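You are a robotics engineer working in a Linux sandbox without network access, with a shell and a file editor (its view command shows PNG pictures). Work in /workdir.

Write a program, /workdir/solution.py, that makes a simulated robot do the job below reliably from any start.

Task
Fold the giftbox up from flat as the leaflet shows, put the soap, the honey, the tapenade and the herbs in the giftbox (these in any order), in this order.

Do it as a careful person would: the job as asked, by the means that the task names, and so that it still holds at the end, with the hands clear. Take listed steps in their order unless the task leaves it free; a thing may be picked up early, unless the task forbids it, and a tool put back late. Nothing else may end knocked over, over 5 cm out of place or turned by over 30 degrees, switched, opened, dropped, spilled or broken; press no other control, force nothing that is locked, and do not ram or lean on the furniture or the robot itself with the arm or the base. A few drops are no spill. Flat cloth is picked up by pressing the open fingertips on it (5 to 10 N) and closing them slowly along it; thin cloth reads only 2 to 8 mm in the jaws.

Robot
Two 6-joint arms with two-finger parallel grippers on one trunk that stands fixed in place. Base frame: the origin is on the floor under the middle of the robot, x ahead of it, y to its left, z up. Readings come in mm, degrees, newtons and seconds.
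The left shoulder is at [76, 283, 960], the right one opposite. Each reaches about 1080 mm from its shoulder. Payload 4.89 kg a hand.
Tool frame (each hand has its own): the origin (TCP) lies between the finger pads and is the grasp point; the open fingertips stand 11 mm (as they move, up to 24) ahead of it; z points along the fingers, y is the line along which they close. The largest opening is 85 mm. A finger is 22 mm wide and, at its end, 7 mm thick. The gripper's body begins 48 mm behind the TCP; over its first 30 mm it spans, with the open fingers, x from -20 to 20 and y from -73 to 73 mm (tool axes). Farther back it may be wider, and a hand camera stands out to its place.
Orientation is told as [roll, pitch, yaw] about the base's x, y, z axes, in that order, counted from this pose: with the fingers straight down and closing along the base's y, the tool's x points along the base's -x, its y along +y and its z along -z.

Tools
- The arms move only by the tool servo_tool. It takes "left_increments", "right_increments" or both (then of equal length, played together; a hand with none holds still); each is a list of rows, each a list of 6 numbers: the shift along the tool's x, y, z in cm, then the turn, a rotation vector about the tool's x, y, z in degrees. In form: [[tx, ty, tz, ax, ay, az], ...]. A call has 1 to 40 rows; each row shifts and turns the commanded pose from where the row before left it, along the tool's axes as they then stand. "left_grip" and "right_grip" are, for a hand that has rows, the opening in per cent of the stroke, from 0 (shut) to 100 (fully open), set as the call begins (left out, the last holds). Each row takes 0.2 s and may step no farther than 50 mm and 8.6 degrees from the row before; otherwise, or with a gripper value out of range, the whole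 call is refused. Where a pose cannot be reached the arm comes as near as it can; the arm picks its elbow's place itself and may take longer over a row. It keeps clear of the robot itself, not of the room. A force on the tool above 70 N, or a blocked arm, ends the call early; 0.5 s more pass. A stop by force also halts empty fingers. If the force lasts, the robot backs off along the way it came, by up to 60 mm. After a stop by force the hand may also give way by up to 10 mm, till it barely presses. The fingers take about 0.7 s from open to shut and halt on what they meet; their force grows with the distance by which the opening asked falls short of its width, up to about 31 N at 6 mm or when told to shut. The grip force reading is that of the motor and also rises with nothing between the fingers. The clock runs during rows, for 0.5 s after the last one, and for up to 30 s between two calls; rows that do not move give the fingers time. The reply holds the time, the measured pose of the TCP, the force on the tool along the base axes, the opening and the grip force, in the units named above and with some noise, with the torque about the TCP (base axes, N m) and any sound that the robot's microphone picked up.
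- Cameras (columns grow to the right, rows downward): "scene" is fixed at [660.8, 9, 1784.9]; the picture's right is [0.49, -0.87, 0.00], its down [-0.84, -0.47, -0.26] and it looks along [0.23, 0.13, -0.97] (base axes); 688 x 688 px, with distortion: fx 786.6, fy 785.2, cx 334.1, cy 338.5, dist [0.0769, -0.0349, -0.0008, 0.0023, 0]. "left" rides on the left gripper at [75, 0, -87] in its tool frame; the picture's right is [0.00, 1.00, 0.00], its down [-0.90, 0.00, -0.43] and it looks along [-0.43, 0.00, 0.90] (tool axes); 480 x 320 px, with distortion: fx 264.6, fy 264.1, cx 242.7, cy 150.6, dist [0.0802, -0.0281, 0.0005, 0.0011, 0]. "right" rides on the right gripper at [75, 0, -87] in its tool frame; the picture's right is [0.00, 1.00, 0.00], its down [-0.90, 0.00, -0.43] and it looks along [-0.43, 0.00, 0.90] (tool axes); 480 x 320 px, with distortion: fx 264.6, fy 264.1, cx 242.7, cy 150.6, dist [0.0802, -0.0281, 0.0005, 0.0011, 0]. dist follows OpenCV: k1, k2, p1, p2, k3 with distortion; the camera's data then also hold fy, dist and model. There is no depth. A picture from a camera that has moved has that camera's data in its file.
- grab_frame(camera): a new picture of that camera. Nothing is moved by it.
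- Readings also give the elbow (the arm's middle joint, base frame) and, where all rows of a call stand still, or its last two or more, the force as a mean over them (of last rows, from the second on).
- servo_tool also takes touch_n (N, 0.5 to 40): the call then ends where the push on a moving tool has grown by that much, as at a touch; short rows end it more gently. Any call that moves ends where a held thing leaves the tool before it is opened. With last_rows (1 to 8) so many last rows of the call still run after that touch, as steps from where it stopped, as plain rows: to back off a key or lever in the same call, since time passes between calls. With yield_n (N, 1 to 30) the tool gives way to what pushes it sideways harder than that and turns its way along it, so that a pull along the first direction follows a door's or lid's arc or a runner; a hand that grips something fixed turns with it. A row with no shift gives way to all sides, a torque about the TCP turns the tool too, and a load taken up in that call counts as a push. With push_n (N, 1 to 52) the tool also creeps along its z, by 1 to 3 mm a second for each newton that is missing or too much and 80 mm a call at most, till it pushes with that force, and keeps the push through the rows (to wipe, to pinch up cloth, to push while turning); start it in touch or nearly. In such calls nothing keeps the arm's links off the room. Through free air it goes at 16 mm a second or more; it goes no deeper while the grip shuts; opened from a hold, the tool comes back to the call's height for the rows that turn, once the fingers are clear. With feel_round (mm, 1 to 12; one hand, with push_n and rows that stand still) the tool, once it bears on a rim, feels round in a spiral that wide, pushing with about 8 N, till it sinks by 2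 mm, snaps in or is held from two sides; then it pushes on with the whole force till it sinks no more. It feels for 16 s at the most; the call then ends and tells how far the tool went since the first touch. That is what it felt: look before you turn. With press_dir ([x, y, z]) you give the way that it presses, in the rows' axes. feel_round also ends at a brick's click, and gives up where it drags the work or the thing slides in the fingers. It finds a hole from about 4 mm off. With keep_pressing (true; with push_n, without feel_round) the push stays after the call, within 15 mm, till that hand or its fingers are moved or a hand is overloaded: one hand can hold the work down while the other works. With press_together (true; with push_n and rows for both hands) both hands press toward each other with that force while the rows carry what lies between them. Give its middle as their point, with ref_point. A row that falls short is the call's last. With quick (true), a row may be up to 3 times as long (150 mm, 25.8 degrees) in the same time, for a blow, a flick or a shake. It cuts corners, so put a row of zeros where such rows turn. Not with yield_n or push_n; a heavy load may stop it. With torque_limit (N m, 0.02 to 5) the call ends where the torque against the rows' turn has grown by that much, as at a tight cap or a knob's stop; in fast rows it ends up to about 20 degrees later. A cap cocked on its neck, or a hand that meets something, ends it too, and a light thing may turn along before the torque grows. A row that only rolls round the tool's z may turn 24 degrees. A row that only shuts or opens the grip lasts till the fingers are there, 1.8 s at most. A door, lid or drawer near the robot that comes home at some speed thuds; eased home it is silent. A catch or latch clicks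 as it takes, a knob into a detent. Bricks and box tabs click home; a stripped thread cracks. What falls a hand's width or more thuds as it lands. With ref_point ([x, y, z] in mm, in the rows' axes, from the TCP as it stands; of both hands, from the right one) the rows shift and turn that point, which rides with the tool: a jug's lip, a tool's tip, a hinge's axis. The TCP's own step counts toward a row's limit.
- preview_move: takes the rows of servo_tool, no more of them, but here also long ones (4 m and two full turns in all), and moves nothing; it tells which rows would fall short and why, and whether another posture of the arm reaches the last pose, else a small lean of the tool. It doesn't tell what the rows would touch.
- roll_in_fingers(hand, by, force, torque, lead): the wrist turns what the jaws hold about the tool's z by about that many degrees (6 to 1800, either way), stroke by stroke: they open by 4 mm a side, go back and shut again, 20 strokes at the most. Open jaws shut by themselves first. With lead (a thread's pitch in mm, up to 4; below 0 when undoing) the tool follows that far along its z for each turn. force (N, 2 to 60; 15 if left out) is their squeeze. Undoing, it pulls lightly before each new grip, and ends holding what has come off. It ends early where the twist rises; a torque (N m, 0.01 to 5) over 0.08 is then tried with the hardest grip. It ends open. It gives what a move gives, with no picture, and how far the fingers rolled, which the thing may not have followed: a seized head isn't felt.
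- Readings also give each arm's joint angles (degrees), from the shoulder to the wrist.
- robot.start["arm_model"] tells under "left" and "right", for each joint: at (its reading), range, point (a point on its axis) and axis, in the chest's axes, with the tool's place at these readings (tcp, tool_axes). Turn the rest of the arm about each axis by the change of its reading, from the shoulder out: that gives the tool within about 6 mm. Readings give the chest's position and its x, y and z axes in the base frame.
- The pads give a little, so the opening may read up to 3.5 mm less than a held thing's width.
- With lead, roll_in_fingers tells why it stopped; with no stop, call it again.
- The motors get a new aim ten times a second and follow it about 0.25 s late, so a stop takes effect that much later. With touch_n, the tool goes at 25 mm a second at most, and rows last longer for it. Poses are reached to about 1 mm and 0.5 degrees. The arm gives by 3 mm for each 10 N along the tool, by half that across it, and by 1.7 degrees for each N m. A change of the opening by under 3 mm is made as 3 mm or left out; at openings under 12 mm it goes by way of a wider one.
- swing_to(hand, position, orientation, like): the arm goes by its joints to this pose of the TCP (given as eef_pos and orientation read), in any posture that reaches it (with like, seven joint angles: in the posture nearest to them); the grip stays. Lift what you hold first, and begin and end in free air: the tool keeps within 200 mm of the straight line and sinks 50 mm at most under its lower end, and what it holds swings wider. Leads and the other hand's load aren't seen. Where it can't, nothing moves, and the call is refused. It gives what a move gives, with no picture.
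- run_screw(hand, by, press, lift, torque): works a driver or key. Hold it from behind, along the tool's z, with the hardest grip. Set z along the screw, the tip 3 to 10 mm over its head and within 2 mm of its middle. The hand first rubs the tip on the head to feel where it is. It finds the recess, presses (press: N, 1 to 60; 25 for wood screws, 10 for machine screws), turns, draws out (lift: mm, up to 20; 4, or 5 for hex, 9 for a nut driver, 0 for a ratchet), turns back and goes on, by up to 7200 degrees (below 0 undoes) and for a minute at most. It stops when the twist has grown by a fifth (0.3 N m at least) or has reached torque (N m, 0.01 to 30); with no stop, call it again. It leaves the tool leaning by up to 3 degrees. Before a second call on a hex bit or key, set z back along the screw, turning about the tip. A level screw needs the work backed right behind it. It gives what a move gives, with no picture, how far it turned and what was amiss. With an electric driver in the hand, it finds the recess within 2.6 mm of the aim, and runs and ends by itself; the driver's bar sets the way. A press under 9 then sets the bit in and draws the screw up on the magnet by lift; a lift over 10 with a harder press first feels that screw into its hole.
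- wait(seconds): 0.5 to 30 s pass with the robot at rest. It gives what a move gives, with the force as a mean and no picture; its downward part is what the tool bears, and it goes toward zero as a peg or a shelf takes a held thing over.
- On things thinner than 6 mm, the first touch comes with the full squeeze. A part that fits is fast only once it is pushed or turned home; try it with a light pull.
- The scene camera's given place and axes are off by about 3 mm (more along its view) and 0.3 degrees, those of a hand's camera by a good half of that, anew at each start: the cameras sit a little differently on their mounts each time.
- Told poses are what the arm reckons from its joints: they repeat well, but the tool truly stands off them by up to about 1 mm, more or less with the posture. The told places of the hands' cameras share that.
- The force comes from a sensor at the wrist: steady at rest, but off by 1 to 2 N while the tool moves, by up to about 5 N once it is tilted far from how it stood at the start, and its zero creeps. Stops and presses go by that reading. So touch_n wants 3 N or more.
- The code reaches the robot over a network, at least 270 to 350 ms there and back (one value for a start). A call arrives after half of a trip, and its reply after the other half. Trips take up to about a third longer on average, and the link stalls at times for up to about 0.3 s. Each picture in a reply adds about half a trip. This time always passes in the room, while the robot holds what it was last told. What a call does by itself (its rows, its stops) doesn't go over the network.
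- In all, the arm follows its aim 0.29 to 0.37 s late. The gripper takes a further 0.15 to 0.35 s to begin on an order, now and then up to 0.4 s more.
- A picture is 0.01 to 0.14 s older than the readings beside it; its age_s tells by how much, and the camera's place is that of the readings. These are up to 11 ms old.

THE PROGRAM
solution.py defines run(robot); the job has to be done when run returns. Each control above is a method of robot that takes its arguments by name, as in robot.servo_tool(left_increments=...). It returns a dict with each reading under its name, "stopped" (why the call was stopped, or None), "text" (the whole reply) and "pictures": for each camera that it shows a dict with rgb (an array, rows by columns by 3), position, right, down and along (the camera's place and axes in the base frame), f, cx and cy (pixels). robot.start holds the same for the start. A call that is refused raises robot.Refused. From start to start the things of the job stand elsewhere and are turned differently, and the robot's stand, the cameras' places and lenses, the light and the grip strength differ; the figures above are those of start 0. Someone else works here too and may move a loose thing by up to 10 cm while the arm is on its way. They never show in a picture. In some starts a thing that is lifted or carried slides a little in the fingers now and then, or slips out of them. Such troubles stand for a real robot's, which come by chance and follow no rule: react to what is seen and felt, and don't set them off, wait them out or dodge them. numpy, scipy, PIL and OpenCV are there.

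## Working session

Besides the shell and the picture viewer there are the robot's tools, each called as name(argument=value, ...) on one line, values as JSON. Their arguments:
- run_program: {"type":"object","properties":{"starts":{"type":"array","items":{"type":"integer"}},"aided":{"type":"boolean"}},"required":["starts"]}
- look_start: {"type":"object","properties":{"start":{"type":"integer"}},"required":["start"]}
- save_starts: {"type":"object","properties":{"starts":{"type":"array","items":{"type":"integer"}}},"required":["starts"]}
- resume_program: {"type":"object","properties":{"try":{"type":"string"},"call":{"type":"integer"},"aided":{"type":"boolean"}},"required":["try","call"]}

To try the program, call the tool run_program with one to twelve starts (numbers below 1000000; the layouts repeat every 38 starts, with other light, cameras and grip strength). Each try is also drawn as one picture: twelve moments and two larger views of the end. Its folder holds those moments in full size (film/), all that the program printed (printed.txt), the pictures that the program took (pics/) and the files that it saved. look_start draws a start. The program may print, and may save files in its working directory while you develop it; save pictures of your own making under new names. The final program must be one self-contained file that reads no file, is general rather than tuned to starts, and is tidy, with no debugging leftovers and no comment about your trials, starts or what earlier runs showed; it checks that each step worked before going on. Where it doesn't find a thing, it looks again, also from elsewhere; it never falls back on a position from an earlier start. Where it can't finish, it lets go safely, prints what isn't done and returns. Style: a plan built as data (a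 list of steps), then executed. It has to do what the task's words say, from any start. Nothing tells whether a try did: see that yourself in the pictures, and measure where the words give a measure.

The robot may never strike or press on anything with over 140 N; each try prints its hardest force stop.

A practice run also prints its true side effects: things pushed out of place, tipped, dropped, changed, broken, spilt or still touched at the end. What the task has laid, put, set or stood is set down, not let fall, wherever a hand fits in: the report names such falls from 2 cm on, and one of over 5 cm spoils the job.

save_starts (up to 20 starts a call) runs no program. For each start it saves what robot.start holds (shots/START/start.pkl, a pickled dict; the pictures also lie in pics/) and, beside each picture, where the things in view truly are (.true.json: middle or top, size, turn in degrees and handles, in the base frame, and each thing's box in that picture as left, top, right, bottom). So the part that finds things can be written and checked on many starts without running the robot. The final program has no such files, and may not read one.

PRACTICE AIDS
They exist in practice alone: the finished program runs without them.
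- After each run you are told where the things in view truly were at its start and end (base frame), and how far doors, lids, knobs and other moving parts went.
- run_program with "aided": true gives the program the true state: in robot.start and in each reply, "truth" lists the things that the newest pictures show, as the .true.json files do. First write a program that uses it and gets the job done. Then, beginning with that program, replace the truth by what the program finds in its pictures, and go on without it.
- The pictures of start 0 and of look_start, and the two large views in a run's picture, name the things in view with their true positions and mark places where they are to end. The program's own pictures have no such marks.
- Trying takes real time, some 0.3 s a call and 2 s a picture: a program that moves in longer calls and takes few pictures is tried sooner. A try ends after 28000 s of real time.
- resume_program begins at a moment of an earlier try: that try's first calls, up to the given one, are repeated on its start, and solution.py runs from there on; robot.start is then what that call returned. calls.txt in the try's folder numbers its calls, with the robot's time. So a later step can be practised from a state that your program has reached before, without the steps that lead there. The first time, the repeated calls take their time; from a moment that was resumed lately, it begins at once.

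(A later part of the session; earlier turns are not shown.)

run_program(starts=[3807,3847,3887,3927,3968,4009])

```text
start 3807: the program ran to its end; ended at 723 s after 317 calls; force stops 0; side effects: none; picture: runs/064_start3807/film.png
truly, at the start (base frame, mm): giftbox middle [787.0, 31.0, 766.0], turned 79.0 degrees; soap middle [993.0, 208.0, 786.0], turned -76.0 degrees; giftbox inside top [783.0, 32.0, 767.0], turned 79.0 degrees; honey middle [995.0, 318.0, 796.0], turned -91.0 degrees; tapenade middle [972.0, -140.0, 796.0], turned -87.0 degrees; herbs middle [967.0, -30.0, 798.0], turned -87.0 degrees; giftbox left back ear middle [685.0, -66.0, 766.0], turned to 0.0 degrees (shut 90.0, open 0.0); giftbox right back ear middle [729.0, 159.0, 766.0], turned to 0.0 degrees (shut 90.0, open 0.0); giftbox left inner wall middle [756.0, -127.0, 766.0], turned to 0.0 degrees (shut 90.0, open 0.0); giftbox left wall top middle [761.0, -104.0, 766.0], turned to 0.0 degrees (shut 90.0, open 0.0); giftbox left outer wall middle [766.0, -80.0, 766.0], turned to 0.0 degrees (shut 90.0, open 0.0); giftbox back wall middle [705.0, 47.0, 766.0], turned to -0.0 degrees (shut 90.0, open 0.0); giftbox right inner wall middle [817.0, 189.0, 766.0], turned to 0.0 degrees (shut 90.0, open 0.0); giftbox right wall top middle [813.0, 166.0, 766.0], turned to 0.0 degrees (shut 90.0, open 0.0); giftbox right outer wall middle [808.0, 142.0, 766.0], turned to 0.0 degrees (shut 90.0, open 0.0); giftbox left front ear middle [845.0, -97.0, 766.0], turned to 0.0 degrees (shut 90.0, open 0.0)
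truly, at the end (base frame, mm): giftbox middle [741.0, 49.0, 766.0], turned -91.0 degrees; soap middle [768.0, 78.0, 780.0], turned -92.0 degrees; giftbox inside top [745.0, 49.0, 767.0], turned -91.0 degrees; honey middle [767.0, 5.0, 790.0], turned -93.0 degrees; tapenade middle [713.0, 4.0, 790.0], turned -88.0 degrees; herbs middle [713.0, 84.0, 792.0], turned -88.0 degrees; giftbox right wall top middle [739.0, -40.0, 810.0], turned to 89.3 degrees (shut 90.0, open 0.0); giftbox left wall top middle [743.0, 137.0, 810.0], turned to 88.4 degrees (shut 90.0, open 0.0); giftbox right outer wall middle [739.0, -42.0, 788.0], turned to 89.4 degrees (shut 90.0, open 0.0); giftbox left outer wall middle [743.0, 140.0, 788.0], turned to 89.4 degrees (shut 90.0, open 0.0); giftbox right inner wall middle [739.0, -37.0, 788.0], turned to 89.8 degrees (shut 90.0, open 0.0); giftbox front wall middle [680.0, 50.0, 788.0], turned to 90.3 degrees (shut 90.0, open 0.0)
truly, parts that move: giftbox left back ear turns from 90 (shut) to 0 (open) degrees: 0 at the start, -11.6 to 154.5 on the way, 89.5 at the end; giftbox right back ear turns from 90 (shut) to 0 (open) degrees: 0 at the start, -11.6 to 156.2 on the way, 89.5 at the end; giftbox left inner wall turns from 90 (shut) to 0 (open) degrees: 0 at the start, 0 to 106.5 on the way, 90.6 at the end; giftbox left wall top turns from 90 (shut) to 0 (open) degrees: 0 at the start, 0 to 103.7 on the way, 88.4 at the end; giftbox left outer wall turns from 90 (shut) to 0 (open) degrees: 0 at the start, 0 to 90.2 on the way, 89.4 at the end; giftbox back wall turns from 90 (shut) to 0 (open) degrees: -0 at the start, -0 to 143.3 on the way, 89.4 at the end; giftbox right inner wall turns from 90 (shut) to 0 (open) degrees: 0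 at the start, 0 to 91.9 on the way, 89.8 at the end; giftbox right wall top turns from 90 (shut) to 0 (open) degrees: 0 at the start, 0 to 103.7 on the way, 89.3 at the end
The job is done.

start 3847: the program ran to its end; ended at 697 s after 326 calls; force stops 0; side effects: none; picture: runs/064_start3847/film.png
truly, at the start (base frame, mm): giftbox middle [794.0, 12.0, 766.0], turned -121.0 degrees; soap middle [989.0, 161.0, 786.0], turned -72.0 degrees; giftbox inside top [797.0, 10.0, 767.0], turned -121.0 degrees; honey middle [984.0, 271.0, 796.0], turned -87.0 degrees; tapenade middle [991.0, -190.0, 796.0], turned -87.0 degrees; herbs middle [985.0, -81.0, 798.0], turned -87.0 degrees; giftbox front wall middle [723.0, 54.0, 766.0], turned to 0.0 degrees (shut 90.0, open 0.0); giftbox left front ear middle [783.0, 152.0, 766.0], turned to 0.0 degrees (shut 90.0, open 0.0); giftbox right inner wall middle [711.0, -127.0, 766.0], turned to 0.0 degrees (shut 90.0, open 0.0); giftbox right front ear middle [665.0, -45.0, 766.0], turned to 0.0 degrees (shut 90.0, open 0.0); giftbox right wall top middle [723.0, -106.0, 766.0], turned to 0.0 degrees (shut 90.0, open 0.0); giftbox right outer wall middle [736.0, -85.0, 766.0], turned to 0.0 degrees (shut 90.0, open 0.0); giftbox left outer wall middle [852.0, 108.0, 766.0], turned to 0.0 degrees (shut 90.0, open 0.0); giftbox right back ear middle [805.0, -129.0, 766.0], turned to 0.0 degrees (shut 90.0, open 0.0); giftbox left wall top middle [864.0, 129.0, 766.0], turned to 0.0 degrees (shut 90.0, open 0.0); giftbox left inner wall middle [877.0, 150.0, 766.0], turned to 0.0 degrees (shut 90.0, open 0.0)
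truly, at the end (base frame, mm): giftbox middle [739.0, 50.0, 766.0], turned 91.0 degrees; soap middle [766.0, 80.0, 780.0], turned -90.0 degrees; giftbox inside top [735.0, 50.0, 767.0], turned 91.0 degrees; honey middle [764.0, 8.0, 790.0], turned -86.0 degrees; tapenade middle [710.0, 4.0, 790.0], turned -85.0 degrees; herbs middle [708.0, 85.0, 792.0], turned -85.0 degrees; giftbox right wall top middle [737.0, 139.0, 810.0], turned to 88.9 degrees (shut 90.0, open 0.0); giftbox left wall top middle [740.0, -38.0, 810.0], turned to 88.0 degrees (shut 90.0, open 0.0); giftbox right outer wall middle [737.0, 141.0, 788.0], turned to 89.4 degrees (shut 90.0, open 0.0); giftbox left outer wall middle [740.0, -41.0, 788.0], turned to 89.4 degrees (shut 90.0, open 0.0); giftbox right inner wall middle [737.0, 136.0, 788.0], turned to 90.5 degrees (shut 90.0, open 0.0); giftbox left inner wall middle [740.0, -36.0, 789.0], turned to 91.0 degrees (shut 90.0, open 0.0); giftbox back wall middle [678.0, 49.0, 788.0], turned to 90.5 degrees (shut 90.0, open 0.0)
truly, parts that move: giftbox front wall turns from 90 (shut) to 0 (open) degrees: 0 at the start, 0 to 144.1 on the way, 90.1 at the end; giftbox left front ear turns from 90 (shut) to 0 (open) degrees: 0 at the start, -13 to 156.8 on the way, 89.5 at the end; giftbox right inner wall turns from 90 (shut) to 0 (open) degrees: 0 at the start, 0 to 104.2 on the way, 90.5 at the end; giftbox right front ear turns from 90 (shut) to 0 (open) degrees: 0 at the start, -13 to 156.1 on the way, 89.5 at the end; giftbox right wall top turns from 90 (shut) to 0 (open) degrees: 0 at the start, 0 to 103.5 on the way, 88.9 at the end; giftbox right outer wall turns from 90 (shut) to 0 (open) degrees: 0 at the start, 0 to 90.1 on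 the way, 89.4 at the end; giftbox left outer wall turns from 90 (shut) to 0 (open) degrees: 0 at the start, 0 to 90.6 on the way, 89.4 at the end; giftbox right back ear turns from 90 (shut) to 0 (open) degrees: 0 at the start, -13.5 to 157.1 on the way, 89.5 at the end
The job is done.

start 3887: the program ran to its end; ended at 693 s after 321 calls; force stops 0; side effects: none; picture: runs/064_start3887/film.png
truly, at the start (base frame, mm): giftbox middle [697.0, 65.0, 766.0], turned -105.0 degrees; soap middle [921.0, 167.0, 786.0], turned -74.0 degrees; giftbox inside top [701.0, 64.0, 767.0], turned -105.0 degrees; honey middle [919.0, 277.0, 796.0], turned -89.0 degrees; tapenade middle [918.0, -192.0, 796.0], turned -97.0 degrees; herbs middle [932.0, -83.0, 798.0], turned -97.0 degrees; giftbox left front ear middle [647.0, 197.0, 766.0], turned to 0.0 degrees (shut 90.0, open 0.0); giftbox right inner wall middle [656.0, -91.0, 766.0], turned to 0.0 degrees (shut 90.0, open 0.0); giftbox right front ear middle [589.0, -26.0, 766.0], turned to 0.0 degrees (shut 90.0, open 0.0); giftbox right wall top middle [662.0, -68.0, 766.0], turned to 0.0 degrees (shut 90.0, open 0.0); giftbox left inner wall middle [737.0, 221.0, 766.0], turned to 0.0 degrees (shut 90.0, open 0.0); giftbox left wall top middle [731.0, 198.0, 766.0], turned to 0.0 degrees (shut 90.0, open 0.0); giftbox front wall middle [616.0, 86.0, 766.0], turned to -0.0 degrees (shut 90.0, open 0.0); giftbox left outer wall middle [725.0, 174.0, 766.0], turned to 0.0 degrees (shut 90.0, open 0.0); giftbox right outer wall middle [668.0, -44.0, 766.0], turned to 0.0 degrees (shut 90.0, open 0.0); giftbox right back ear middle [747.0, -67.0, 766.0], turned to 0.0 degrees (shut 90.0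, open 0.0)
truly, at the end (base frame, mm): giftbox middle [692.0, 49.0, 766.0], turned 89.0 degrees; soap middle [717.0, 76.0, 780.0], turned -92.0 degrees; giftbox inside top [688.0, 49.0, 767.0], turned 89.0 degrees; honey middle [715.0, 4.0, 790.0], turned -90.0 degrees; tapenade middle [661.0, 5.0, 790.0], turned -98.0 degrees; herbs middle [666.0, 84.0, 792.0], turned -99.0 degrees; giftbox left wall top middle [690.0, -39.0, 810.0], turned to 89.5 degrees (shut 90.0, open 0.0); giftbox right wall top middle [693.0, 138.0, 810.0], turned to 88.5 degrees (shut 90.0, open 0.0); giftbox left outer wall middle [690.0, -42.0, 788.0], turned to 89.4 degrees (shut 90.0, open 0.0); giftbox right outer wall middle [694.0, 140.0, 788.0], turned to 89.4 degrees (shut 90.0, open 0.0); giftbox left inner wall middle [690.0, -37.0, 788.0], turned to 89.5 degrees (shut 90.0, open 0.0); giftbox back wall middle [631.0, 51.0, 788.0], turned to 90.1 degrees (shut 90.0, open 0.0); giftbox front wall middle [752.0, 48.0, 788.0], turned to 90.2 degrees (shut 90.0, open 0.0); gift tray middle [925.0, -133.0, 771.0], turned -97.0 degrees
truly, parts that move: giftbox left front ear turns from 90 (shut) to 0 (open) degrees: 0 at the start, -9.3 to 158.6 on the way, 89.5 at the end; giftbox right inner wall turns from 90 (shut) to 0 (open) degrees: 0 at the start, 0 to 103.8 on the way, 90.6 at the end; giftbox right front ear turns from 90 (shut) to 0 (open) degrees: 0 at the start, -9.3 to 156.2 on the way, 89.5 at the end; giftbox right wall top turns from 90 (shut) to 0 (open) degrees: 0 at the start, 0 to 103.3 on the way, 88.5 at the end; giftbox left inner wall turns from 90 (shut) to 0 (open) degrees: 0 at the start, 0 to 97.6 on the way, 89.5 at the end; giftbox left wall top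 turns from 90 (shut) to 0 (open) degrees: 0 at the start, 0 to 103.7 on the way, 89.5 at the end; giftbox front wall turns from 90 (shut) to 0 (open) degrees: -0 at the start, -0 to 142.3 on the way, 90.2 at the end; giftbox left outer wall turns from 90 (shut) to 0 (open) degrees: 0 at the start, 0 to 90.6 on the way, 89.4 at the end
The job is done.

start 3927: the program ran to its end; ended at 749 s after 335 calls; force stops 0; side effects: none; picture: runs/064_start3927/film.png
truly, at the start (base frame, mm): giftbox middle [778.0, 1.0, 766.0], turned -74.0 degrees; soap middle [995.0, 160.0, 786.0], turned -76.0 degrees; giftbox inside top [782.0, 2.0, 767.0], turned -74.0 degrees; honey middle [997.0, 270.0, 796.0], turned -91.0 degrees; tapenade middle [1031.0, -247.0, 796.0], turned -4.0 degrees; herbs middle [921.0, -238.0, 798.0], turned -4.0 degrees; giftbox left front ear middle [668.0, 89.0, 766.0], turned to 0.0 degrees (shut 90.0, open 0.0); giftbox left inner wall middle [733.0, 156.0, 766.0], turned to 0.0 degrees (shut 90.0, open 0.0); giftbox left wall top middle [740.0, 133.0, 766.0], turned to 0.0 degrees (shut 90.0, open 0.0); giftbox left outer wall middle [747.0, 110.0, 766.0], turned to 0.0 degrees (shut 90.0, open 0.0); giftbox right front ear middle [731.0, -132.0, 766.0], turned to 0.0 degrees (shut 90.0, open 0.0); giftbox front wall middle [698.0, -22.0, 766.0], turned to 0.0 degrees (shut 90.0, open 0.0); giftbox left back ear middle [824.0, 134.0, 766.0], turned to 0.0 degrees (shut 90.0, open 0.0); giftbox right inner wall middle [822.0, -154.0, 766.0], turned to 0.0 degrees (shut 90.0, open 0.0); giftbox right wall top middle [816.0, -131.0, 766.0], turned to 0.0 degrees (shut 90.0, open 0.0); giftbox right outer wall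 middle [809.0, -107.0, 766.0], turned to 0.0 degrees (shut 90.0, open 0.0)
truly, at the end (base frame, mm): giftbox middle [740.0, 47.0, 766.0], turned 89.0 degrees; soap middle [764.0, 74.0, 780.0], turned -91.0 degrees; giftbox inside top [736.0, 47.0, 767.0], turned 89.0 degrees; honey middle [764.0, 3.0, 790.0], turned -92.0 degrees; tapenade middle [712.0, 4.0, 790.0], turned -5.0 degrees; herbs middle [713.0, 83.0, 792.0], turned -5.0 degrees; giftbox left wall top middle [739.0, -41.0, 810.0], turned to 88.5 degrees (shut 90.0, open 0.0); giftbox right wall top middle [742.0, 136.0, 810.0], turned to 88.5 degrees (shut 90.0, open 0.0); giftbox left outer wall middle [738.0, -44.0, 788.0], turned to 89.4 degrees (shut 90.0, open 0.0); giftbox left inner wall middle [739.0, -39.0, 788.0], turned to 90.6 degrees (shut 90.0, open 0.0); giftbox right outer wall middle [742.0, 138.0, 788.0], turned to 89.4 degrees (shut 90.0, open 0.0); giftbox right inner wall middle [742.0, 133.0, 788.0], turned to 90.6 degrees (shut 90.0, open 0.0); giftbox back wall middle [679.0, 48.0, 788.0], turned to 89.9 degrees (shut 90.0, open 0.0)
truly, parts that move: giftbox left front ear turns from 90 (shut) to 0 (open) degrees: 0 at the start, -10.7 to 159.5 on the way, 89.5 at the end; giftbox left inner wall turns from 90 (shut) to 0 (open) degrees: 0 at the start, 0 to 107.1 on the way, 90.6 at the end; giftbox left wall top turns from 90 (shut) to 0 (open) degrees: 0 at the start, 0 to 103.4 on the way, 88.5 at the end; giftbox left outer wall turns from 90 (shut) to 0 (open) degrees: 0 at the start, 0 to 90.5 on the way, 89.4 at the end; giftbox right front ear turns from 90 (shut) to 0 (open) degrees: 0 at the start, -10.7 to 154.7 on the way, 89.5 at the end; giftbox front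 wall turns from 90 (shut) to 0 (open) degrees: 0 at the start, 0 to 143 on the way, 90.2 at the end; giftbox left back ear turns from 90 (shut) to 0 (open) degrees: 0 at the start, -12.1 to 159.4 on the way, 89.5 at the end; giftbox right inner wall turns from 90 (shut) to 0 (open) degrees: 0 at the start, 0 to 101.9 on the way, 90.6 at the end
The job is done.

start 3968: the program ran to its end; ended at 713 s after 335 calls; force stops 0; side effects: none; picture: runs/064_start3968/film.png
truly, at the start (base frame, mm): giftbox middle [761.0, 229.0, 766.0], turned 97.0 degrees; soap middle [984.0, 270.0, 786.0], turned -75.0 degrees; giftbox inside top [757.0, 228.0, 767.0], turned 97.0 degrees; honey middle [984.0, 380.0, 796.0], turned -90.0 degrees; tapenade middle [986.0, -92.0, 796.0], turned -91.0 degrees; herbs middle [988.0, 18.0, 798.0], turned -91.0 degrees; giftbox right back ear middle [666.0, 333.0, 766.0], turned to 0.0 degrees (shut 90.0, open 0.0); giftbox right inner wall middle [742.0, 389.0, 766.0], turned to 0.0 degrees (shut 90.0, open 0.0); giftbox right wall top middle [744.0, 365.0, 766.0], turned to 0.0 degrees (shut 90.0, open 0.0); giftbox right outer wall middle [747.0, 341.0, 766.0], turned to 0.0 degrees (shut 90.0, open 0.0); giftbox back wall middle [678.0, 219.0, 766.0], turned to 0.0 degrees (shut 90.0, open 0.0); giftbox right front ear middle [828.0, 353.0, 766.0], turned to 0.0 degrees (shut 90.0, open 0.0); giftbox left back ear middle [694.0, 105.0, 766.0], turned to 0.0 degrees (shut 90.0, open 0.0); giftbox left inner wall middle [780.0, 69.0, 766.0], turned to 0.0 degrees (shut 90.0, open 0.0); giftbox front wall middle [843.0, 239.0, 766.0], turned to 0.0 degrees (shut 90.0, open 0.0); giftbox left wall top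 middle [777.0, 93.0, 766.0], turned to 0.0 degrees (shut 90.0, open 0.0)
truly, at the end (base frame, mm): giftbox middle [736.0, 48.0, 766.0], turned -91.0 degrees; soap middle [762.0, 74.0, 780.0], turned -92.0 degrees; giftbox inside top [740.0, 48.0, 767.0], turned -91.0 degrees; honey middle [760.0, 3.0, 790.0], turned -91.0 degrees; tapenade middle [707.0, 5.0, 790.0], turned -92.0 degrees; herbs middle [709.0, 84.0, 792.0], turned -93.0 degrees; giftbox right wall top middle [734.0, -41.0, 810.0], turned to 88.4 degrees (shut 90.0, open 0.0); giftbox right front ear middle [700.0, -40.0, 786.0], turned to 89.5 degrees (shut 90.0, open 0.0); giftbox left front ear middle [704.0, 137.0, 786.0], turned to 89.5 degrees (shut 90.0, open 0.0); giftbox left wall top middle [738.0, 137.0, 810.0], turned to 88.5 degrees (shut 90.0, open 0.0); giftbox right outer wall middle [734.0, -43.0, 788.0], turned to 89.4 degrees (shut 90.0, open 0.0); giftbox right inner wall middle [734.0, -38.0, 788.0], turned to 91.1 degrees (shut 90.0, open 0.0); giftbox left outer wall middle [738.0, 139.0, 788.0], turned to 89.4 degrees (shut 90.0, open 0.0); giftbox left inner wall middle [738.0, 134.0, 788.0], turned to 90.6 degrees (shut 90.0, open 0.0); giftbox front wall middle [675.0, 49.0, 788.0], turned to 90.0 degrees (shut 90.0, open 0.0)
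truly, parts that move: giftbox right back ear turns from 90 (shut) to 0 (open) degrees: 0 at the start, -13.5 to 158.8 on the way, 89.5 at the end; giftbox right inner wall turns from 90 (shut) to 0 (open) degrees: 0 at the start, 0 to 92.3 on the way, 91.1 at the end; giftbox right wall top turns from 90 (shut) to 0 (open) degrees: 0 at the start, 0 to 104.2 on the way, 88.4 at the end; giftbox right outer wall turns from 90 (shut) to 0 (open) degrees: 0 at the start, 0 to 90.6 on the way, 89.4 at the end; giftbox back wall turns from 90 (shut) to 0 (open) degrees: 0 at the start, 0 to 144.3 on the way, 90.1 at the end; giftbox right front ear turns from 90 (shut) to 0 (open) degrees: 0 at the start, -12.9 to 159.6 on the way, 89.5 at the end; giftbox left back ear turns from 90 (shut) to 0 (open) degrees: 0 at the start, -13.5 to 156.7 on the way, 89.5 at the end; giftbox left inner wall turns from 90 (shut) to 0 (open) degrees: 0 at the start, 0 to 106.7 on the way, 90.6 at the end
The job is done.

start 4009: the program ran to its end; ended at 1095 s after 516 calls; force stops 0; side effects: gift honey was dropped, not set down; honey was let fall 7 cm into its place; picture: runs/064_start4009/film.png
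truly, at the start (base frame, mm): giftbox middle [731.0, 15.0, 766.0], turned -98.0 degrees; soap middle [915.0, 248.0, 786.0], turned 103.0 degrees; giftbox inside top [735.0, 14.0, 767.0], turned -98.0 degrees; honey middle [911.0, 138.0, 796.0], turned 88.0 degrees; tapenade middle [936.0, -142.0, 796.0], turned -91.0 degrees; herbs middle [938.0, -32.0, 798.0], turned -91.0 degrees; giftbox right inner wall middle [708.0, -145.0, 766.0], turned to 0.0 degrees (shut 90.0, open 0.0); giftbox right wall top middle [712.0, -121.0, 766.0], turned to 0.0 degrees (shut 90.0, open 0.0); giftbox right outer wall middle [715.0, -97.0, 766.0], turned to 0.0 degrees (shut 90.0, open 0.0); giftbox right back ear middle [796.0, -111.0, 766.0], turned to 0.0 degrees (shut 90.0, open 0.0); giftbox right front ear middle [634.0, -88.0, 766.0], turned to 0.0 degrees (shut 90.0, open 0.0); giftbox left front ear middle [666.0, 140.0, 766.0], turned to 0.0 degrees (shut 90.0, open 0.0); giftbox left inner wall middle [754.0, 174.0, 766.0], turned to 0.0 degrees (shut 90.0, open 0.0); giftbox left wall top middle [750.0, 151.0, 766.0], turned to 0.0 degrees (shut 90.0, open 0.0); giftbox left outer wall middle [747.0, 126.0, 766.0], turned to 0.0 degrees (shut 90.0, open 0.0); gift tray middle [937.0, -82.0, 771.0], turned -91.0 degrees
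truly, at the end (base frame, mm): giftbox middle [670.0, 54.0, 766.0], turned 77.0 degrees; soap middle [705.0, 73.0, 780.0], turned 78.0 degrees; giftbox inside top [666.0, 55.0, 767.0], turned 77.0 degrees; honey middle [760.0, -41.0, 787.0], turned -100.0 degrees; tapenade middle [633.0, 17.0, 790.0], turned -104.0 degrees; herbs middle [651.0, 95.0, 792.0], turned -104.0 degrees; giftbox left wall top middle [649.0, -32.0, 810.0], turned to 88.6 degrees (shut 90.0, open 0.0); giftbox right wall top middle [690.0, 141.0, 810.0], turned to 88.5 degrees (shut 90.0, open 0.0); giftbox left outer wall middle [649.0, -34.0, 788.0], turned to 89.4 degrees (shut 90.0, open 0.0); giftbox left inner wall middle [650.0, -29.0, 788.0], turned to 90.4 degrees (shut 90.0, open 0.0); giftbox right outer wall middle [691.0, 143.0, 788.0], turned to 89.4 degrees (shut 90.0, open 0.0); giftbox left front ear middle [683.0, -40.0, 786.0], turned to 89.5 degrees (shut 90.0, open 0.0); giftbox back wall middle [611.0, 68.0, 788.0], turned to 90.2 degrees (shut 90.0, open 0.0); giftbox front wall middle [729.0, 40.0, 788.0], turned to 90.2 degrees (shut 90.0, open 0.0)
truly, parts that move: giftbox right inner wall turns from 90 (shut) to 0 (open) degrees: 0 at the start, 0 to 104 on the way, 90.6 at the end; giftbox right wall top turns from 90 (shut) to 0 (open) degrees: 0 at the start, 0 to 103.1 on the way, 88.5 at the end; giftbox right outer wall turns from 90 (shut) to 0 (open) degrees: 0 at the start, 0 to 90.1 on the way, 89.4 at the end; giftbox right back ear turns from 90 (shut) to 0 (open) degrees: 0 at the start, -8.3 to 158 on the way, 89.5 at the end; giftbox right front ear turns from 90 (shut) to 0 (open) degrees: 0 at the start, -10.6 to 155.1 on the way, 89.5 at the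 end; giftbox left front ear turns from 90 (shut) to 0 (open) degrees: 0 at the start, -10.6 to 158.8 on the way, 89.5 at the end; giftbox left inner wall turns from 90 (shut) to 0 (open) degrees: 0 at the start, 0 to 107 on the way, 90.4 at the end; giftbox left wall top turns from 90 (shut) to 0 (open) degrees: 0 at the start, 0 to 103.2 on the way, 88.6 at the end
Trouble when trying to put the honey in the giftbox: the honey slipped out.
Trouble when trying to put the honey in the giftbox: the honey cannot be found.
Trouble when trying to put the honey in the giftbox: the honey cannot be found.
Trouble when trying to put the honey in the giftbox: the honey cannot be found.
Trouble when trying to put the honey in the giftbox: the honey cannot be found.
Trouble when trying to put the honey in the giftbox: the honey cannot be found.
Not done: put the honey in the giftbox.
```

```bash
cd /workdir; tail -n 8 runs/064*/printed.txt
```

```text
==> runs/064_start3807/printed.txt <==
The job is done.

==> runs/064_start3847/printed.txt <==
The job is done.

==> runs/064_start3887/printed.txt <==
The job is done.

==> runs/064_start3927/printed.txt <==
The job is done.

==> runs/064_start3968/printed.txt <==
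The job is done.

==> runs/064_start4009/printed.txt <==
Trouble when trying to put the honey in the giftbox: the honey slipped out.
Trouble when trying to put the honey in the giftbox: the honey cannot be found.
Trouble when trying to put the honey in the giftbox: the honey cannot be found.
Trouble when trying to put the honey in the giftbox: the honey cannot be found.
Trouble when trying to put the honey in the giftbox: the honey cannot be found.
Trouble when trying to put the honey in the giftbox: the honey cannot be found.
Not done: put the honey in the giftbox.
```

```bash
cd /workdir && ls runs/064_start4009 && cat runs/064_start4009/printed.txt | tail -40 && ls runs/064_start4009/pics | tail -60 && wc -l src/*.py
```

```text
calls.txt
film
film.png
pics
printed.txt
solution.py
Trouble when trying to put the honey in the giftbox: the honey slipped out.
Trouble when trying to put the honey in the giftbox: the honey cannot be found.
Trouble when trying to put the honey in the giftbox: the honey cannot be found.
Trouble when trying to put the honey in the giftbox: the honey cannot be found.
Trouble when trying to put the honey in the giftbox: the honey cannot be found.
Trouble when trying to put the honey in the giftbox: the honey cannot be found.
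Not done: put the honey in the giftbox.
482_left.json
482_left.png
484_left.json
484_left.png
487_right.json
487_right.png
490_left.json
490_left.png
493_right.json
493_right.png
495_scene.json
495_scene.png
497_left.json
497_left.png
500_left.json
500_left.png
503_right.json
503_right.png
506_right.json
506_right.png
509_left.json
509_left.png
511_left.json
511_left.png
513_left.json
513_left.png
515_left.json
515_left.png
518_right.json
518_right.png
520_right.json
520_right.png
522_right.json
522_right.png
525_right.json
525_right.png
532_left.json
532_left.png
538_right.json
538_right.png
540_right.json
540_right.png
542_right.json
542_right.png
544_right.json
544_right.png
546_right.json
546_right.png
548_right.json
548_right.png
550_right.json
550_right.png
558_left.json
558_left.png
564_right.json
564_right.png
566_right.json
566_right.png
568_right.json
568_right.png
  257 src/a_base.py
  219 src/b_box.py
   12 src/build.py
  145 src/c_goods.py
  445 src/d_fold.py
   92 src/dev.py
  193 src/e_pack.py
    4 src/ed.py
   83 src/f_plan.py
 1450 total
```

```bash
cd /workdir && cat src/c_goods.py
```

```text
# ---------------------------------------------------------------- the goods and how they are seen

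TRAY_FLOOR = 8.0
RING = np.array([(cos(angle), sin(angle)) for angle in range(0, 360, 15)])
BAR = vec((-1, -1), (1, -1), (1, 1), (-1, 1)) * (40 / 65, 1)
COLOURED = (1, 0, 0)                 # such a band of a good has its colour all round,
LABELLED = (0, 1, 0)                 # such a one only part way round,
STARK = (0, 0, 1)                    # such a one is black and white,
PLAIN = (0, 0, 0)                    # and such a one may look like the ground
SLIDES = ({"x": 1}, {"y": 1})


@dataclass(frozen=True, eq=False)
class Good:
    name: str
    width: float                     # between the fingers
    height: float
    section: np.ndarray              # its outline from above, in half widths
    bands: tuple                     # from the foot up: bottom, top and kind
    colour: object                   # from a picture's red and yellow: 1 on its colour, 0 elsewhere
    spot: tuple                      # its place in the box


SOAP = Good("soap", 65, 26, BAR, ((0, 26, COLOURED),),
            lambda red, yellow: -1.1 - 4.5 * yellow, (26, 26))
HONEY = Good("honey", 44, 46, RING, ((0, 6, COLOURED), (6, 26, LABELLED), (26, 46, COLOURED)),
             lambda red, yellow: np.minimum(5 * (yellow - red) - 0.75, 10 * red + 4.2), (26, -44))
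TAPENADE = Good("tapenade", 44, 46, RING, ((0, 38, STARK), (38, 46, COLOURED)),
                lambda red, yellow: 3 * red - 0.75, (-27, -44))
HERBS = Good("herbs", 39, 50, RING, ((0, 4, PLAIN), (4, 38, LABELLED), (38, 50, COLOURED)),
             lambda red, yellow: np.minimum(-1.75 - 6 * red, 5 * yellow + 1.1), (-27, 36))
GOODS = (SOAP, HONEY, TAPENADE, HERBS)


def colour_map(picture, good):
    return np.clip(good.colour(picture.red, picture.yellow), 0, 2).astype(np.float32)


def solids(good, lie):
    """The corners of a good's bands. Its lie is a dict of "x", "y", "z" (what it rests on), "yaw", "tip"."""
    outline = np.c_[good.section * good.width / 2, np.full(len(good.section), -good.height / 2)]
    axes = rot(Z, lie["yaw"]) @ rot(Y, lie["tip"])
    corners = np.array([np.vstack([outline + bottom * Z, outline + top * Z]) @ axes.T
                        for bottom, top, _ in good.bands])
    return corners + vec(lie["x"], lie["y"], lie["z"] - corners[..., 2].min())


def matcher(pictures, good, near):
    """A function that tells, from 0 to 1, how well a lie near the given one explains the colours.

    Blur makes a coloured patch look larger or smaller; the lie's "swell" allows for that.
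    """
    windows = []
    for picture in pictures:
        middle = frame_of(near).point(good.height / 2 * Z)
        pitch = 1.2 * picture.focal[0] / np.linalg.norm(middle - picture.eye)
        corner = picture.project(middle) - 48 * pitch
        pixels = corner + pitch * np.stack(np.meshgrid(np.arange(96), np.arange(96)), -1)
        colour = np.nan_to_num(sample(colour_map(picture, good), pixels))
        ground = min(1.5 * np.median(colour), 1.0)
        dull = np.nan_to_num(np.clip(1.5 - 4 * np.abs(sample(picture.log, pixels)[..., 1]), 0, 1))
        windows.append((picture, corner, pitch, np.clip(colour - ground, 0, 1), dull))

    def match(lie):
        shared = total = 0.0
        bands = list(zip(solids(good, lie), good.bands))
        for picture, corner, pitch, seen, dull in windows:
            drawn = np.zeros((192, 192, 3), np.float32)
            for corners, band in sorted(bands, key=lambda each: -np.linalg.norm(each[0].mean(0) - picture.eye)):
                pixels = picture.project(corners + lie["swell"] * (corners - corners.mean(0)))
                hull = cv2.convexHull(np.int32(16 * (pixels - corner) / pitch + 4.5))
                cv2.fillConvexPoly(drawn, hull, band[2], shift=3)
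            drawn, label, stark = cv2.split(cv2.resize(drawn, seen.shape, interpolation=cv2.INTER_AREA))
            drawn += label * np.sum(label * seen) / (label.sum() + 1)
            shared += 2 * np.sum(drawn * seen)
            total += np.sum(drawn ** 2 + seen ** 2) + 0.3 * max(np.sum(stark * (dull - 0.25)), 0)
        return shared / (total + 1) - lie["swell"] ** 2

    return match


def climb(match, lie, steps):
    """The best lie near the given one, by steps that halve."""
    best = match(lie)
    for size in (16, 8, 4, 2, 1, 0.5):
        for _ in range(8):
            trials = [corrected(lie, step, sign * size * vec(*step.values())) for step in steps for sign in (1, -1)]
            scores = [match(trial) for trial in trials]
            if max(scores) <= best:
                break
            best, lie = max(scores), trials[np.argmax(scores)]
    return {**lie, "match": best}


def fit_good(pictures, good, near):
    """The good's lie. It is taken for fallen over only where that explains the pictures clearly better."""
    match = matcher(pictures, good, near)
    steps = list(SLIDES)
    if len(pictures) > 1:
        sight = frame_of(near).origin - np.mean([picture.eye for picture in pictures], 0)
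        steps += [dict(zip("xyz", sight / sight[2])), {"swell": 0.01}]
    turning = [*steps, {"yaw": 2}]
    if good.section is RING:
        fits = [climb(match, {**near, "yaw": 0, "tip": 0}, steps)]
    else:
        fits = [climb(match, {**near, "yaw": near["yaw"] + turn, "tip": 0}, turning) for turn in (0, 90)]
    if max(fit["match"] for fit in fits) < 0.93:
        fallen = [climb(match, {**near, "yaw": yaw, "tip": 90}, turning) for yaw in range(-180, 180, 60)]
        best = max(fallen, key=lambda fit: fit["match"])
        beyond_lid = Frame(frame_of(best).point(good.bands[-1][0] * X), best["yaw"] + 180)
        fits += [best, climb(match, placed(best, beyond_lid), turning)]
    return max(fits, key=lambda fit: fit["match"] - 0.03 * bool(fit["tip"]))


def search_good(picture, good, bench, box):
    """The best lie for the good on the table outside the box, as far as this picture shows it."""
    xs, ys = np.arange(-30, 420, 4.0), np.arange(-500, 500, 4.0)
    level = Frame(bench.point((TRAY_FLOOR + 0.8 * good.height) * Z), bench.yaw)
    card = filled(picture.red.shape, [picture.project(face) for face in card_faces(box, picture.eye)])
    colour = colour_map(picture, good) * (1 - cv2.dilate(card, np.ones((5, 5), np.uint8)))
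    top = np.nan_to_num(sample(colour, picture.project(level.grid(xs, ys))))
    blobs = cv2.GaussianBlur(top, (0, 0), 3) - cv2.GaussianBlur(top, (0, 0), 10)
    fits = [{"match": 0.0}]
    for _ in range(3):
        _, strength, _, (column, row) = cv2.minMaxLoc(blobs)
        if strength > 0.08:
            cv2.circle(blobs, (column, row), 14, 0.0, -1)
            place = Frame(bench.point((xs[column], ys[row], TRAY_FLOOR)), 0)
            fit = fit_good([picture], good, placed({"swell": 0.0}, place))
            foot = frame_of(fit).origin
            clearance = np.abs(frame_of(box).local(foot)[:2]) - (HALF_WIDTH, HALF_LENGTH)
            if clearance.max() > 10 and bench.local(foot)[0] < xs[-1]:
                fits.append(fit)
    return max(fits, key=lambda fit: fit["match"])


def shows_inside(picture, good, box):
    """From 0 to 1, how clearly a picture from above shows the good in the box."""
    rim = Frame(frame_of(box).point(WALL_HEIGHT * Z), box["yaw"])
    pixels = picture.project(rim.grid(np.arange(-54, 55, 2.0), np.arange(-78, 79, 2.0)))
    not_card = picture.card - picture.log[..., 2] < 1.1
    seen = np.nan_to_num(sample(np.minimum(colour_map(picture, good), not_card), pixels))
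    return cv2.blur(seen, (11, 11), borderType=cv2.BORDER_CONSTANT).max()
```

```bash
cd /workdir && cat src/e_pack.py src/f_plan.py
```

```text
# ---------------------------------------------------------------- packing

ARM_AXIS = vec(60, 420)              # the left arm swings about a vertical through this point
WRIST_REACH = 897.0                  # and brings its wrist this far from there
HAND_LENGTH = 242.0                  # from the wrist to the TCP
MOST_TILT = 48                       # leant farther back, a gripping arm comes too near the table
CARRY_HEIGHT = 72.0                  # of a good's foot over the table
SPARE_SPOTS = [(x, y) for x in (-32, 32) for y in (40, 0, -40)]   # in the box, if a good's own is taken
CLEAR_MATCH = 0.83                   # a good that matches the picture this well is surely there


@dataclass(frozen=True)
class Hold:
    """How a good sits in a hand."""
    good: Good
    source: Frame
    side: int
    height: float
    lean: np.ndarray
    width: float

    def pose(self, foot, lift=0.0):
        """The TCP pose that holds the good so far over a place."""
        return foot.pose((self.height + lift) * Z, self.lean, tip_at(self.width) - 12 * Z)


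def reach_tilt(side, place, yaw=0.0):
    """How far the hand, so turned, has to lean back to reach a place."""
    for tilt in range(MOST_TILT):
        wrist = place[:2] - HAND_LENGTH * sin(tilt) * vec(cos(yaw), sin(yaw))
        if np.linalg.norm(wrist - ARM_AXIS * (1, side)) < WRIST_REACH:
            return tilt
    return MOST_TILT


def grips_on(good, lie, side):
    """The tilts and turns with which a hand may grip a good, the handiest first."""
    offsets = (0,) if good.section is BAR else (0, 90) if lie["tip"] else (0, 40, -40)
    turns = [(lie["yaw"] + offset + 90) % 180 - 90 for offset in offsets]
    best, *others = sorted(((reach_tilt(side, frame_of(lie).origin, turn), turn) for turn in turns),
                           key=lambda grip: grip[0] + abs(grip[1]) / 10)
    return [best, *(grip for grip in others if grip[0] < MOST_TILT)]


def spot_good(job, good):
    """Look over the table, from one place after another. Tells the good's likeliest lie outside the box."""
    def pictures():
        for ahead, tilt in ((300, 22), (110, 5)):
            for side in (LEFT, RIGHT) if good in (SOAP, HONEY) else (RIGHT, LEFT):
                park(job, -side)
                yield view(job, side, Frame(job.bench.point((ahead, side * 170, 0)), 0), 380, tilt)
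        yield from overviews(job)

    best = {"match": 0.0}
    for picture in pictures():
        best = max(best, search_good(picture, good, job.bench, job.box), key=lambda lie: lie["match"])
        if best["match"] > CLEAR_MATCH:
            break
    return best


def watch_box(job, side):
    """Look at the box from one side, clear of the other hand. Tells whether it is where it was."""
    before = job.frame
    lean = rot(Y, -reach_tilt(side, before.origin)) @ rot(X, -side * 25)
    job.arms.move(side, [Frame(before.origin, 0).pose((-40, side * 270, 220), lean)], grip=WIDE_OPEN, rest=1)
    picture = job.arms.look(HAND[side])
    box = fit_box([picture], job.box, LOOSE)
    if edge_evidence([picture], box).mean() > 0.6 and off_by(frame_of(box), before, 50) < 9:
        return True
    box = fit_box([picture], search_box(picture, box, 130, np.arange(-36, 37, 3), [box["z"]], 3), LOOSE)
    expect(edge_evidence([picture], box).mean() > 0.6, "the giftbox is not where it was")
    job.box = box
    return False


def measure(job, good, lie, side):
    """See from close by how a good lies. A fallen one may hide its lid, so it is also seen from above."""
    middle = frame_of(lie).point(25 * Z)
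    tilt = min(0.7 * reach_tilt(side, middle) + 7, 35)
    pictures = [view(job, side, Frame(middle + side * aside * Y, 0), 230, tilt + more)
                for aside, more in ((30, 0), (-50, 22))]
    lie = fit_good(pictures, good, lie)
    if lie["tip"] or lie["match"] < CLEAR_MATCH:
        pictures.append(view(job, side, Frame(middle, 0), 250, tilt, roll=side * 130))
        job.arms.move(side, [view_pose(Frame(middle, 0), 230, tilt, roll=0)])
        lie = fit_good(pictures, good, lie)
    expect(lie["match"] > (0.6 if lie["tip"] else 0.75) and -8 < lie["z"] - job.box["z"] < 20,
           f"lost sight of the {good.name}")
    return lie


def take(job, good, lie):
    """Lift a good, by the first grip for which the fingers find room."""
    arms, nearer = job.arms, nearer_hand(lie)
    side = min((nearer, -nearer), key=lambda each: grips_on(good, lie, each)[0][0])
    park(job, -side)
    lie = measure(job, good, lie, side)
    for tilt, turn in grips_on(good, lie, side):
        foot = Frame(frame_of(lie).origin, turn)
        _, width, tall = np.ptp(foot.local(solids(good, lie)), axis=(0, 1))
        hold = Hold(good, foot, side, max(tall - 16, 19), rot(Y, -tilt), width)
        place, axes = hold.pose(foot)
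        over = (place - 55 * axes[:, 2], axes)
        arms.move(side, [over], grip=WIDE_OPEN, rest=1)
        now = climb(matcher([arms.look(HAND[side])], good, lie), lie, SLIDES)
        expect(now["match"] > 0.55 and off_by(frame_of(now), frame_of(lie)) < 9, f"the {good.name} moved")
        arms.grip(side, width + 24)
        if arms.move(side, [(place, axes)], step=5, touch=6) == "there":
            arms.grip(side, 0)
            expect(abs(arms.opening(side) - width) < 6, f"the fingers missed the {good.name}")
            job.hold = hold
            job.lifted.add(good)
            carry(job, hold.pose(foot, job.box["z"] + CARRY_HEIGHT - lie["z"]))
            return
        arms.move(side, [over])
    raise Trouble(f"the fingers find no room beside the {good.name}")


def carry(job, *poses, step=30.0, touch=None):
    hold = job.hold
    end = job.arms.move(hold.side, poses, step=step, touch=touch)
    if end == "slip" or job.arms.opening(hold.side) < hold.width - 10:
        job.hold = None
        raise Trouble(f"the {hold.good.name} slipped out")
    return end


def set_down(job, foot):
    """Lower the held good until it stands. Tells whether that is as deep as it should be."""
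    hold = job.hold
    touched = carry(job, hold.pose(foot, -10), step=4, touch=4) == "touch"
    return touched and job.arms.pose(hold.side)[0][2] < hold.pose(foot, 20)[0][2]


def let_go(job):
    hold, job.hold = job.hold, None
    job.arms.grip(hold.side, hold.width + 8)
    job.arms.shift(hold.side, 90 * Z, step=20)


def put_back(job):
    source = job.hold.source
    carry(job, job.hold.pose(source, job.box["z"] + CARRY_HEIGHT - source.origin[2]))
    set_down(job, source)
    let_go(job)


def bring_over(job, spot):
    """Carry the held good over a spot in the box, and see that the box is still there."""
    for _ in range(3):
        foot = Frame(job.frame.point((*spot, CARD)), job.frame.yaw)
        carry(job, job.hold.pose(foot, CARRY_HEIGHT))
        if watch_box(job, -job.hold.side):
            return foot
    raise Trouble("the giftbox does not stay in its place")


def put_in(job):
    """Set the held good down in the box, at the first spot where it reaches the bottom."""
    hold = job.hold
    for spot in (hold.good.spot, *SPARE_SPOTS):
        foot = bring_over(job, spot)
        if set_down(job, foot):
            let_go(job)
            return
        carry(job, hold.pose(foot, CARRY_HEIGHT))
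    put_back(job)
    raise Trouble(f"the {hold.good.name} did not go down into the giftbox")


def is_inside(job, good, side):
    park(job, -side)
    survey(job, side)
    lean = reach_tilt(side, job.frame.origin + 120 * X)
    pictures = (view(job, side, job.frame, 300, lean + tilt) for tilt in (-10, 2))
    enough = 0.33 if good is HONEY else 0.18   # the honey has nearly the card's colour
    return any(shows_inside(picture, good, job.box) > enough for picture in pictures)


def pack(job, good):
    """Put a good in the box. One that was lost and is not clearly seen outside may be in it already."""
    if not job.hold:
        lie = spot_good(job, good)
        if good in job.lifted and lie["match"] < CLEAR_MATCH and is_inside(job, good, LEFT):
            return
        expect(lie["match"] > 0.35, f"the {good.name} cannot be found")
        take(job, good, lie)
    side = job.hold.side
    put_in(job)
    expect(is_inside(job, good, side), f"the {good.name} cannot be seen in the giftbox")


# ---------------------------------------------------------------- the plan

TRIES = 6


def back_off(job):
    """Take the hands clear, a pressing one last. A held good stays held, just above the others."""
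    arms = job.arms
    for side in sorted(HAND, key=lambda each: arms.force(each)[2]):
        if job.hold and job.hold.side == side:
            place, axes = arms.aim[side]
            height = max(place[2], job.hold.pose(job.frame, CARRY_HEIGHT)[0][2])
            carry(job, (vec(*place[:2], height), axes))
        else:
            if arms.grips[side] == 0 and arms.opening(side) > 0.8:
                arms.grip(side, max(arms.opening(side) + 10, 44))
            park(job, side)


def stand_clear(job):
    back_off(job)
    if job.hold:
        put_back(job)
        back_off(job)


@dataclass(frozen=True)
class Step:
    name: str
    action: object
    arguments: tuple = ()
    needed_later: bool = True


STAND_CLEAR = Step("take the hands clear", stand_clear)
PLAN = [
    Step("find the flat giftbox", find_blank),
    Step("find the table's edge", find_bench),
    Step("slide the giftbox to the edge", slide_to_edge),
    Step("calibrate the left camera", calibrate, (LEFT,)),
    Step("calibrate the right camera", calibrate, (RIGHT,)),
    Step("fold the first long wall up", fold_near_wall),
    Step("turn the giftbox round", turn_round),
    Step("fold the second long wall up", fold_near_wall),
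    Step("fold the left ears in", fold_ears, (LEFT,)),
    Step("fold the right ears in", fold_ears, (RIGHT,)),
    Step("raise the right end wall", raise_end, (RIGHT,)),
    Step("raise the left end wall", raise_end, (LEFT,)),
    Step("roll the left end wall over its ears", close_end, (LEFT,)),
    Step("press the left tabs home", press_tabs, (LEFT,), needed_later=False),
    Step("roll the right end wall over its ears", close_end, (RIGHT,)),
    Step("press the right tabs home", press_tabs, (RIGHT,), needed_later=False),
    Step("slide the giftbox back from the edge", slide_back),
    *(Step(f"put the {good.name} in the giftbox", pack, (good,), needed_later=False) for good in GOODS),
]


def attempt(job, step):
    """Carry a step out, starting it afresh after trouble. Tells whether it worked."""
    for tried in range(TRIES):
        try:
            if tried:
                back_off(job)
                if job.bench and not job.hold:
                    survey(job, nearer_hand(job.box))
            step.action(job, *step.arguments)
            return True
        except (Trouble, job.arms.robot.Refused) as trouble:
            print(f"Trouble when trying to {step.name}: {trouble}.")
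    return False


def run(robot):
    job, undone = Job(robot), []
    for step in PLAN:
        if any(earlier.needed_later for earlier in undone):
            undone.append(step)
        elif not attempt(job, step):
            undone.append(step)
            attempt(job, STAND_CLEAR)
    if not attempt(job, STAND_CLEAR):
        undone.append(STAND_CLEAR)
    print("Not done: " + "; ".join(step.name for step in undone) + "." if undone else "The job is done.")
```

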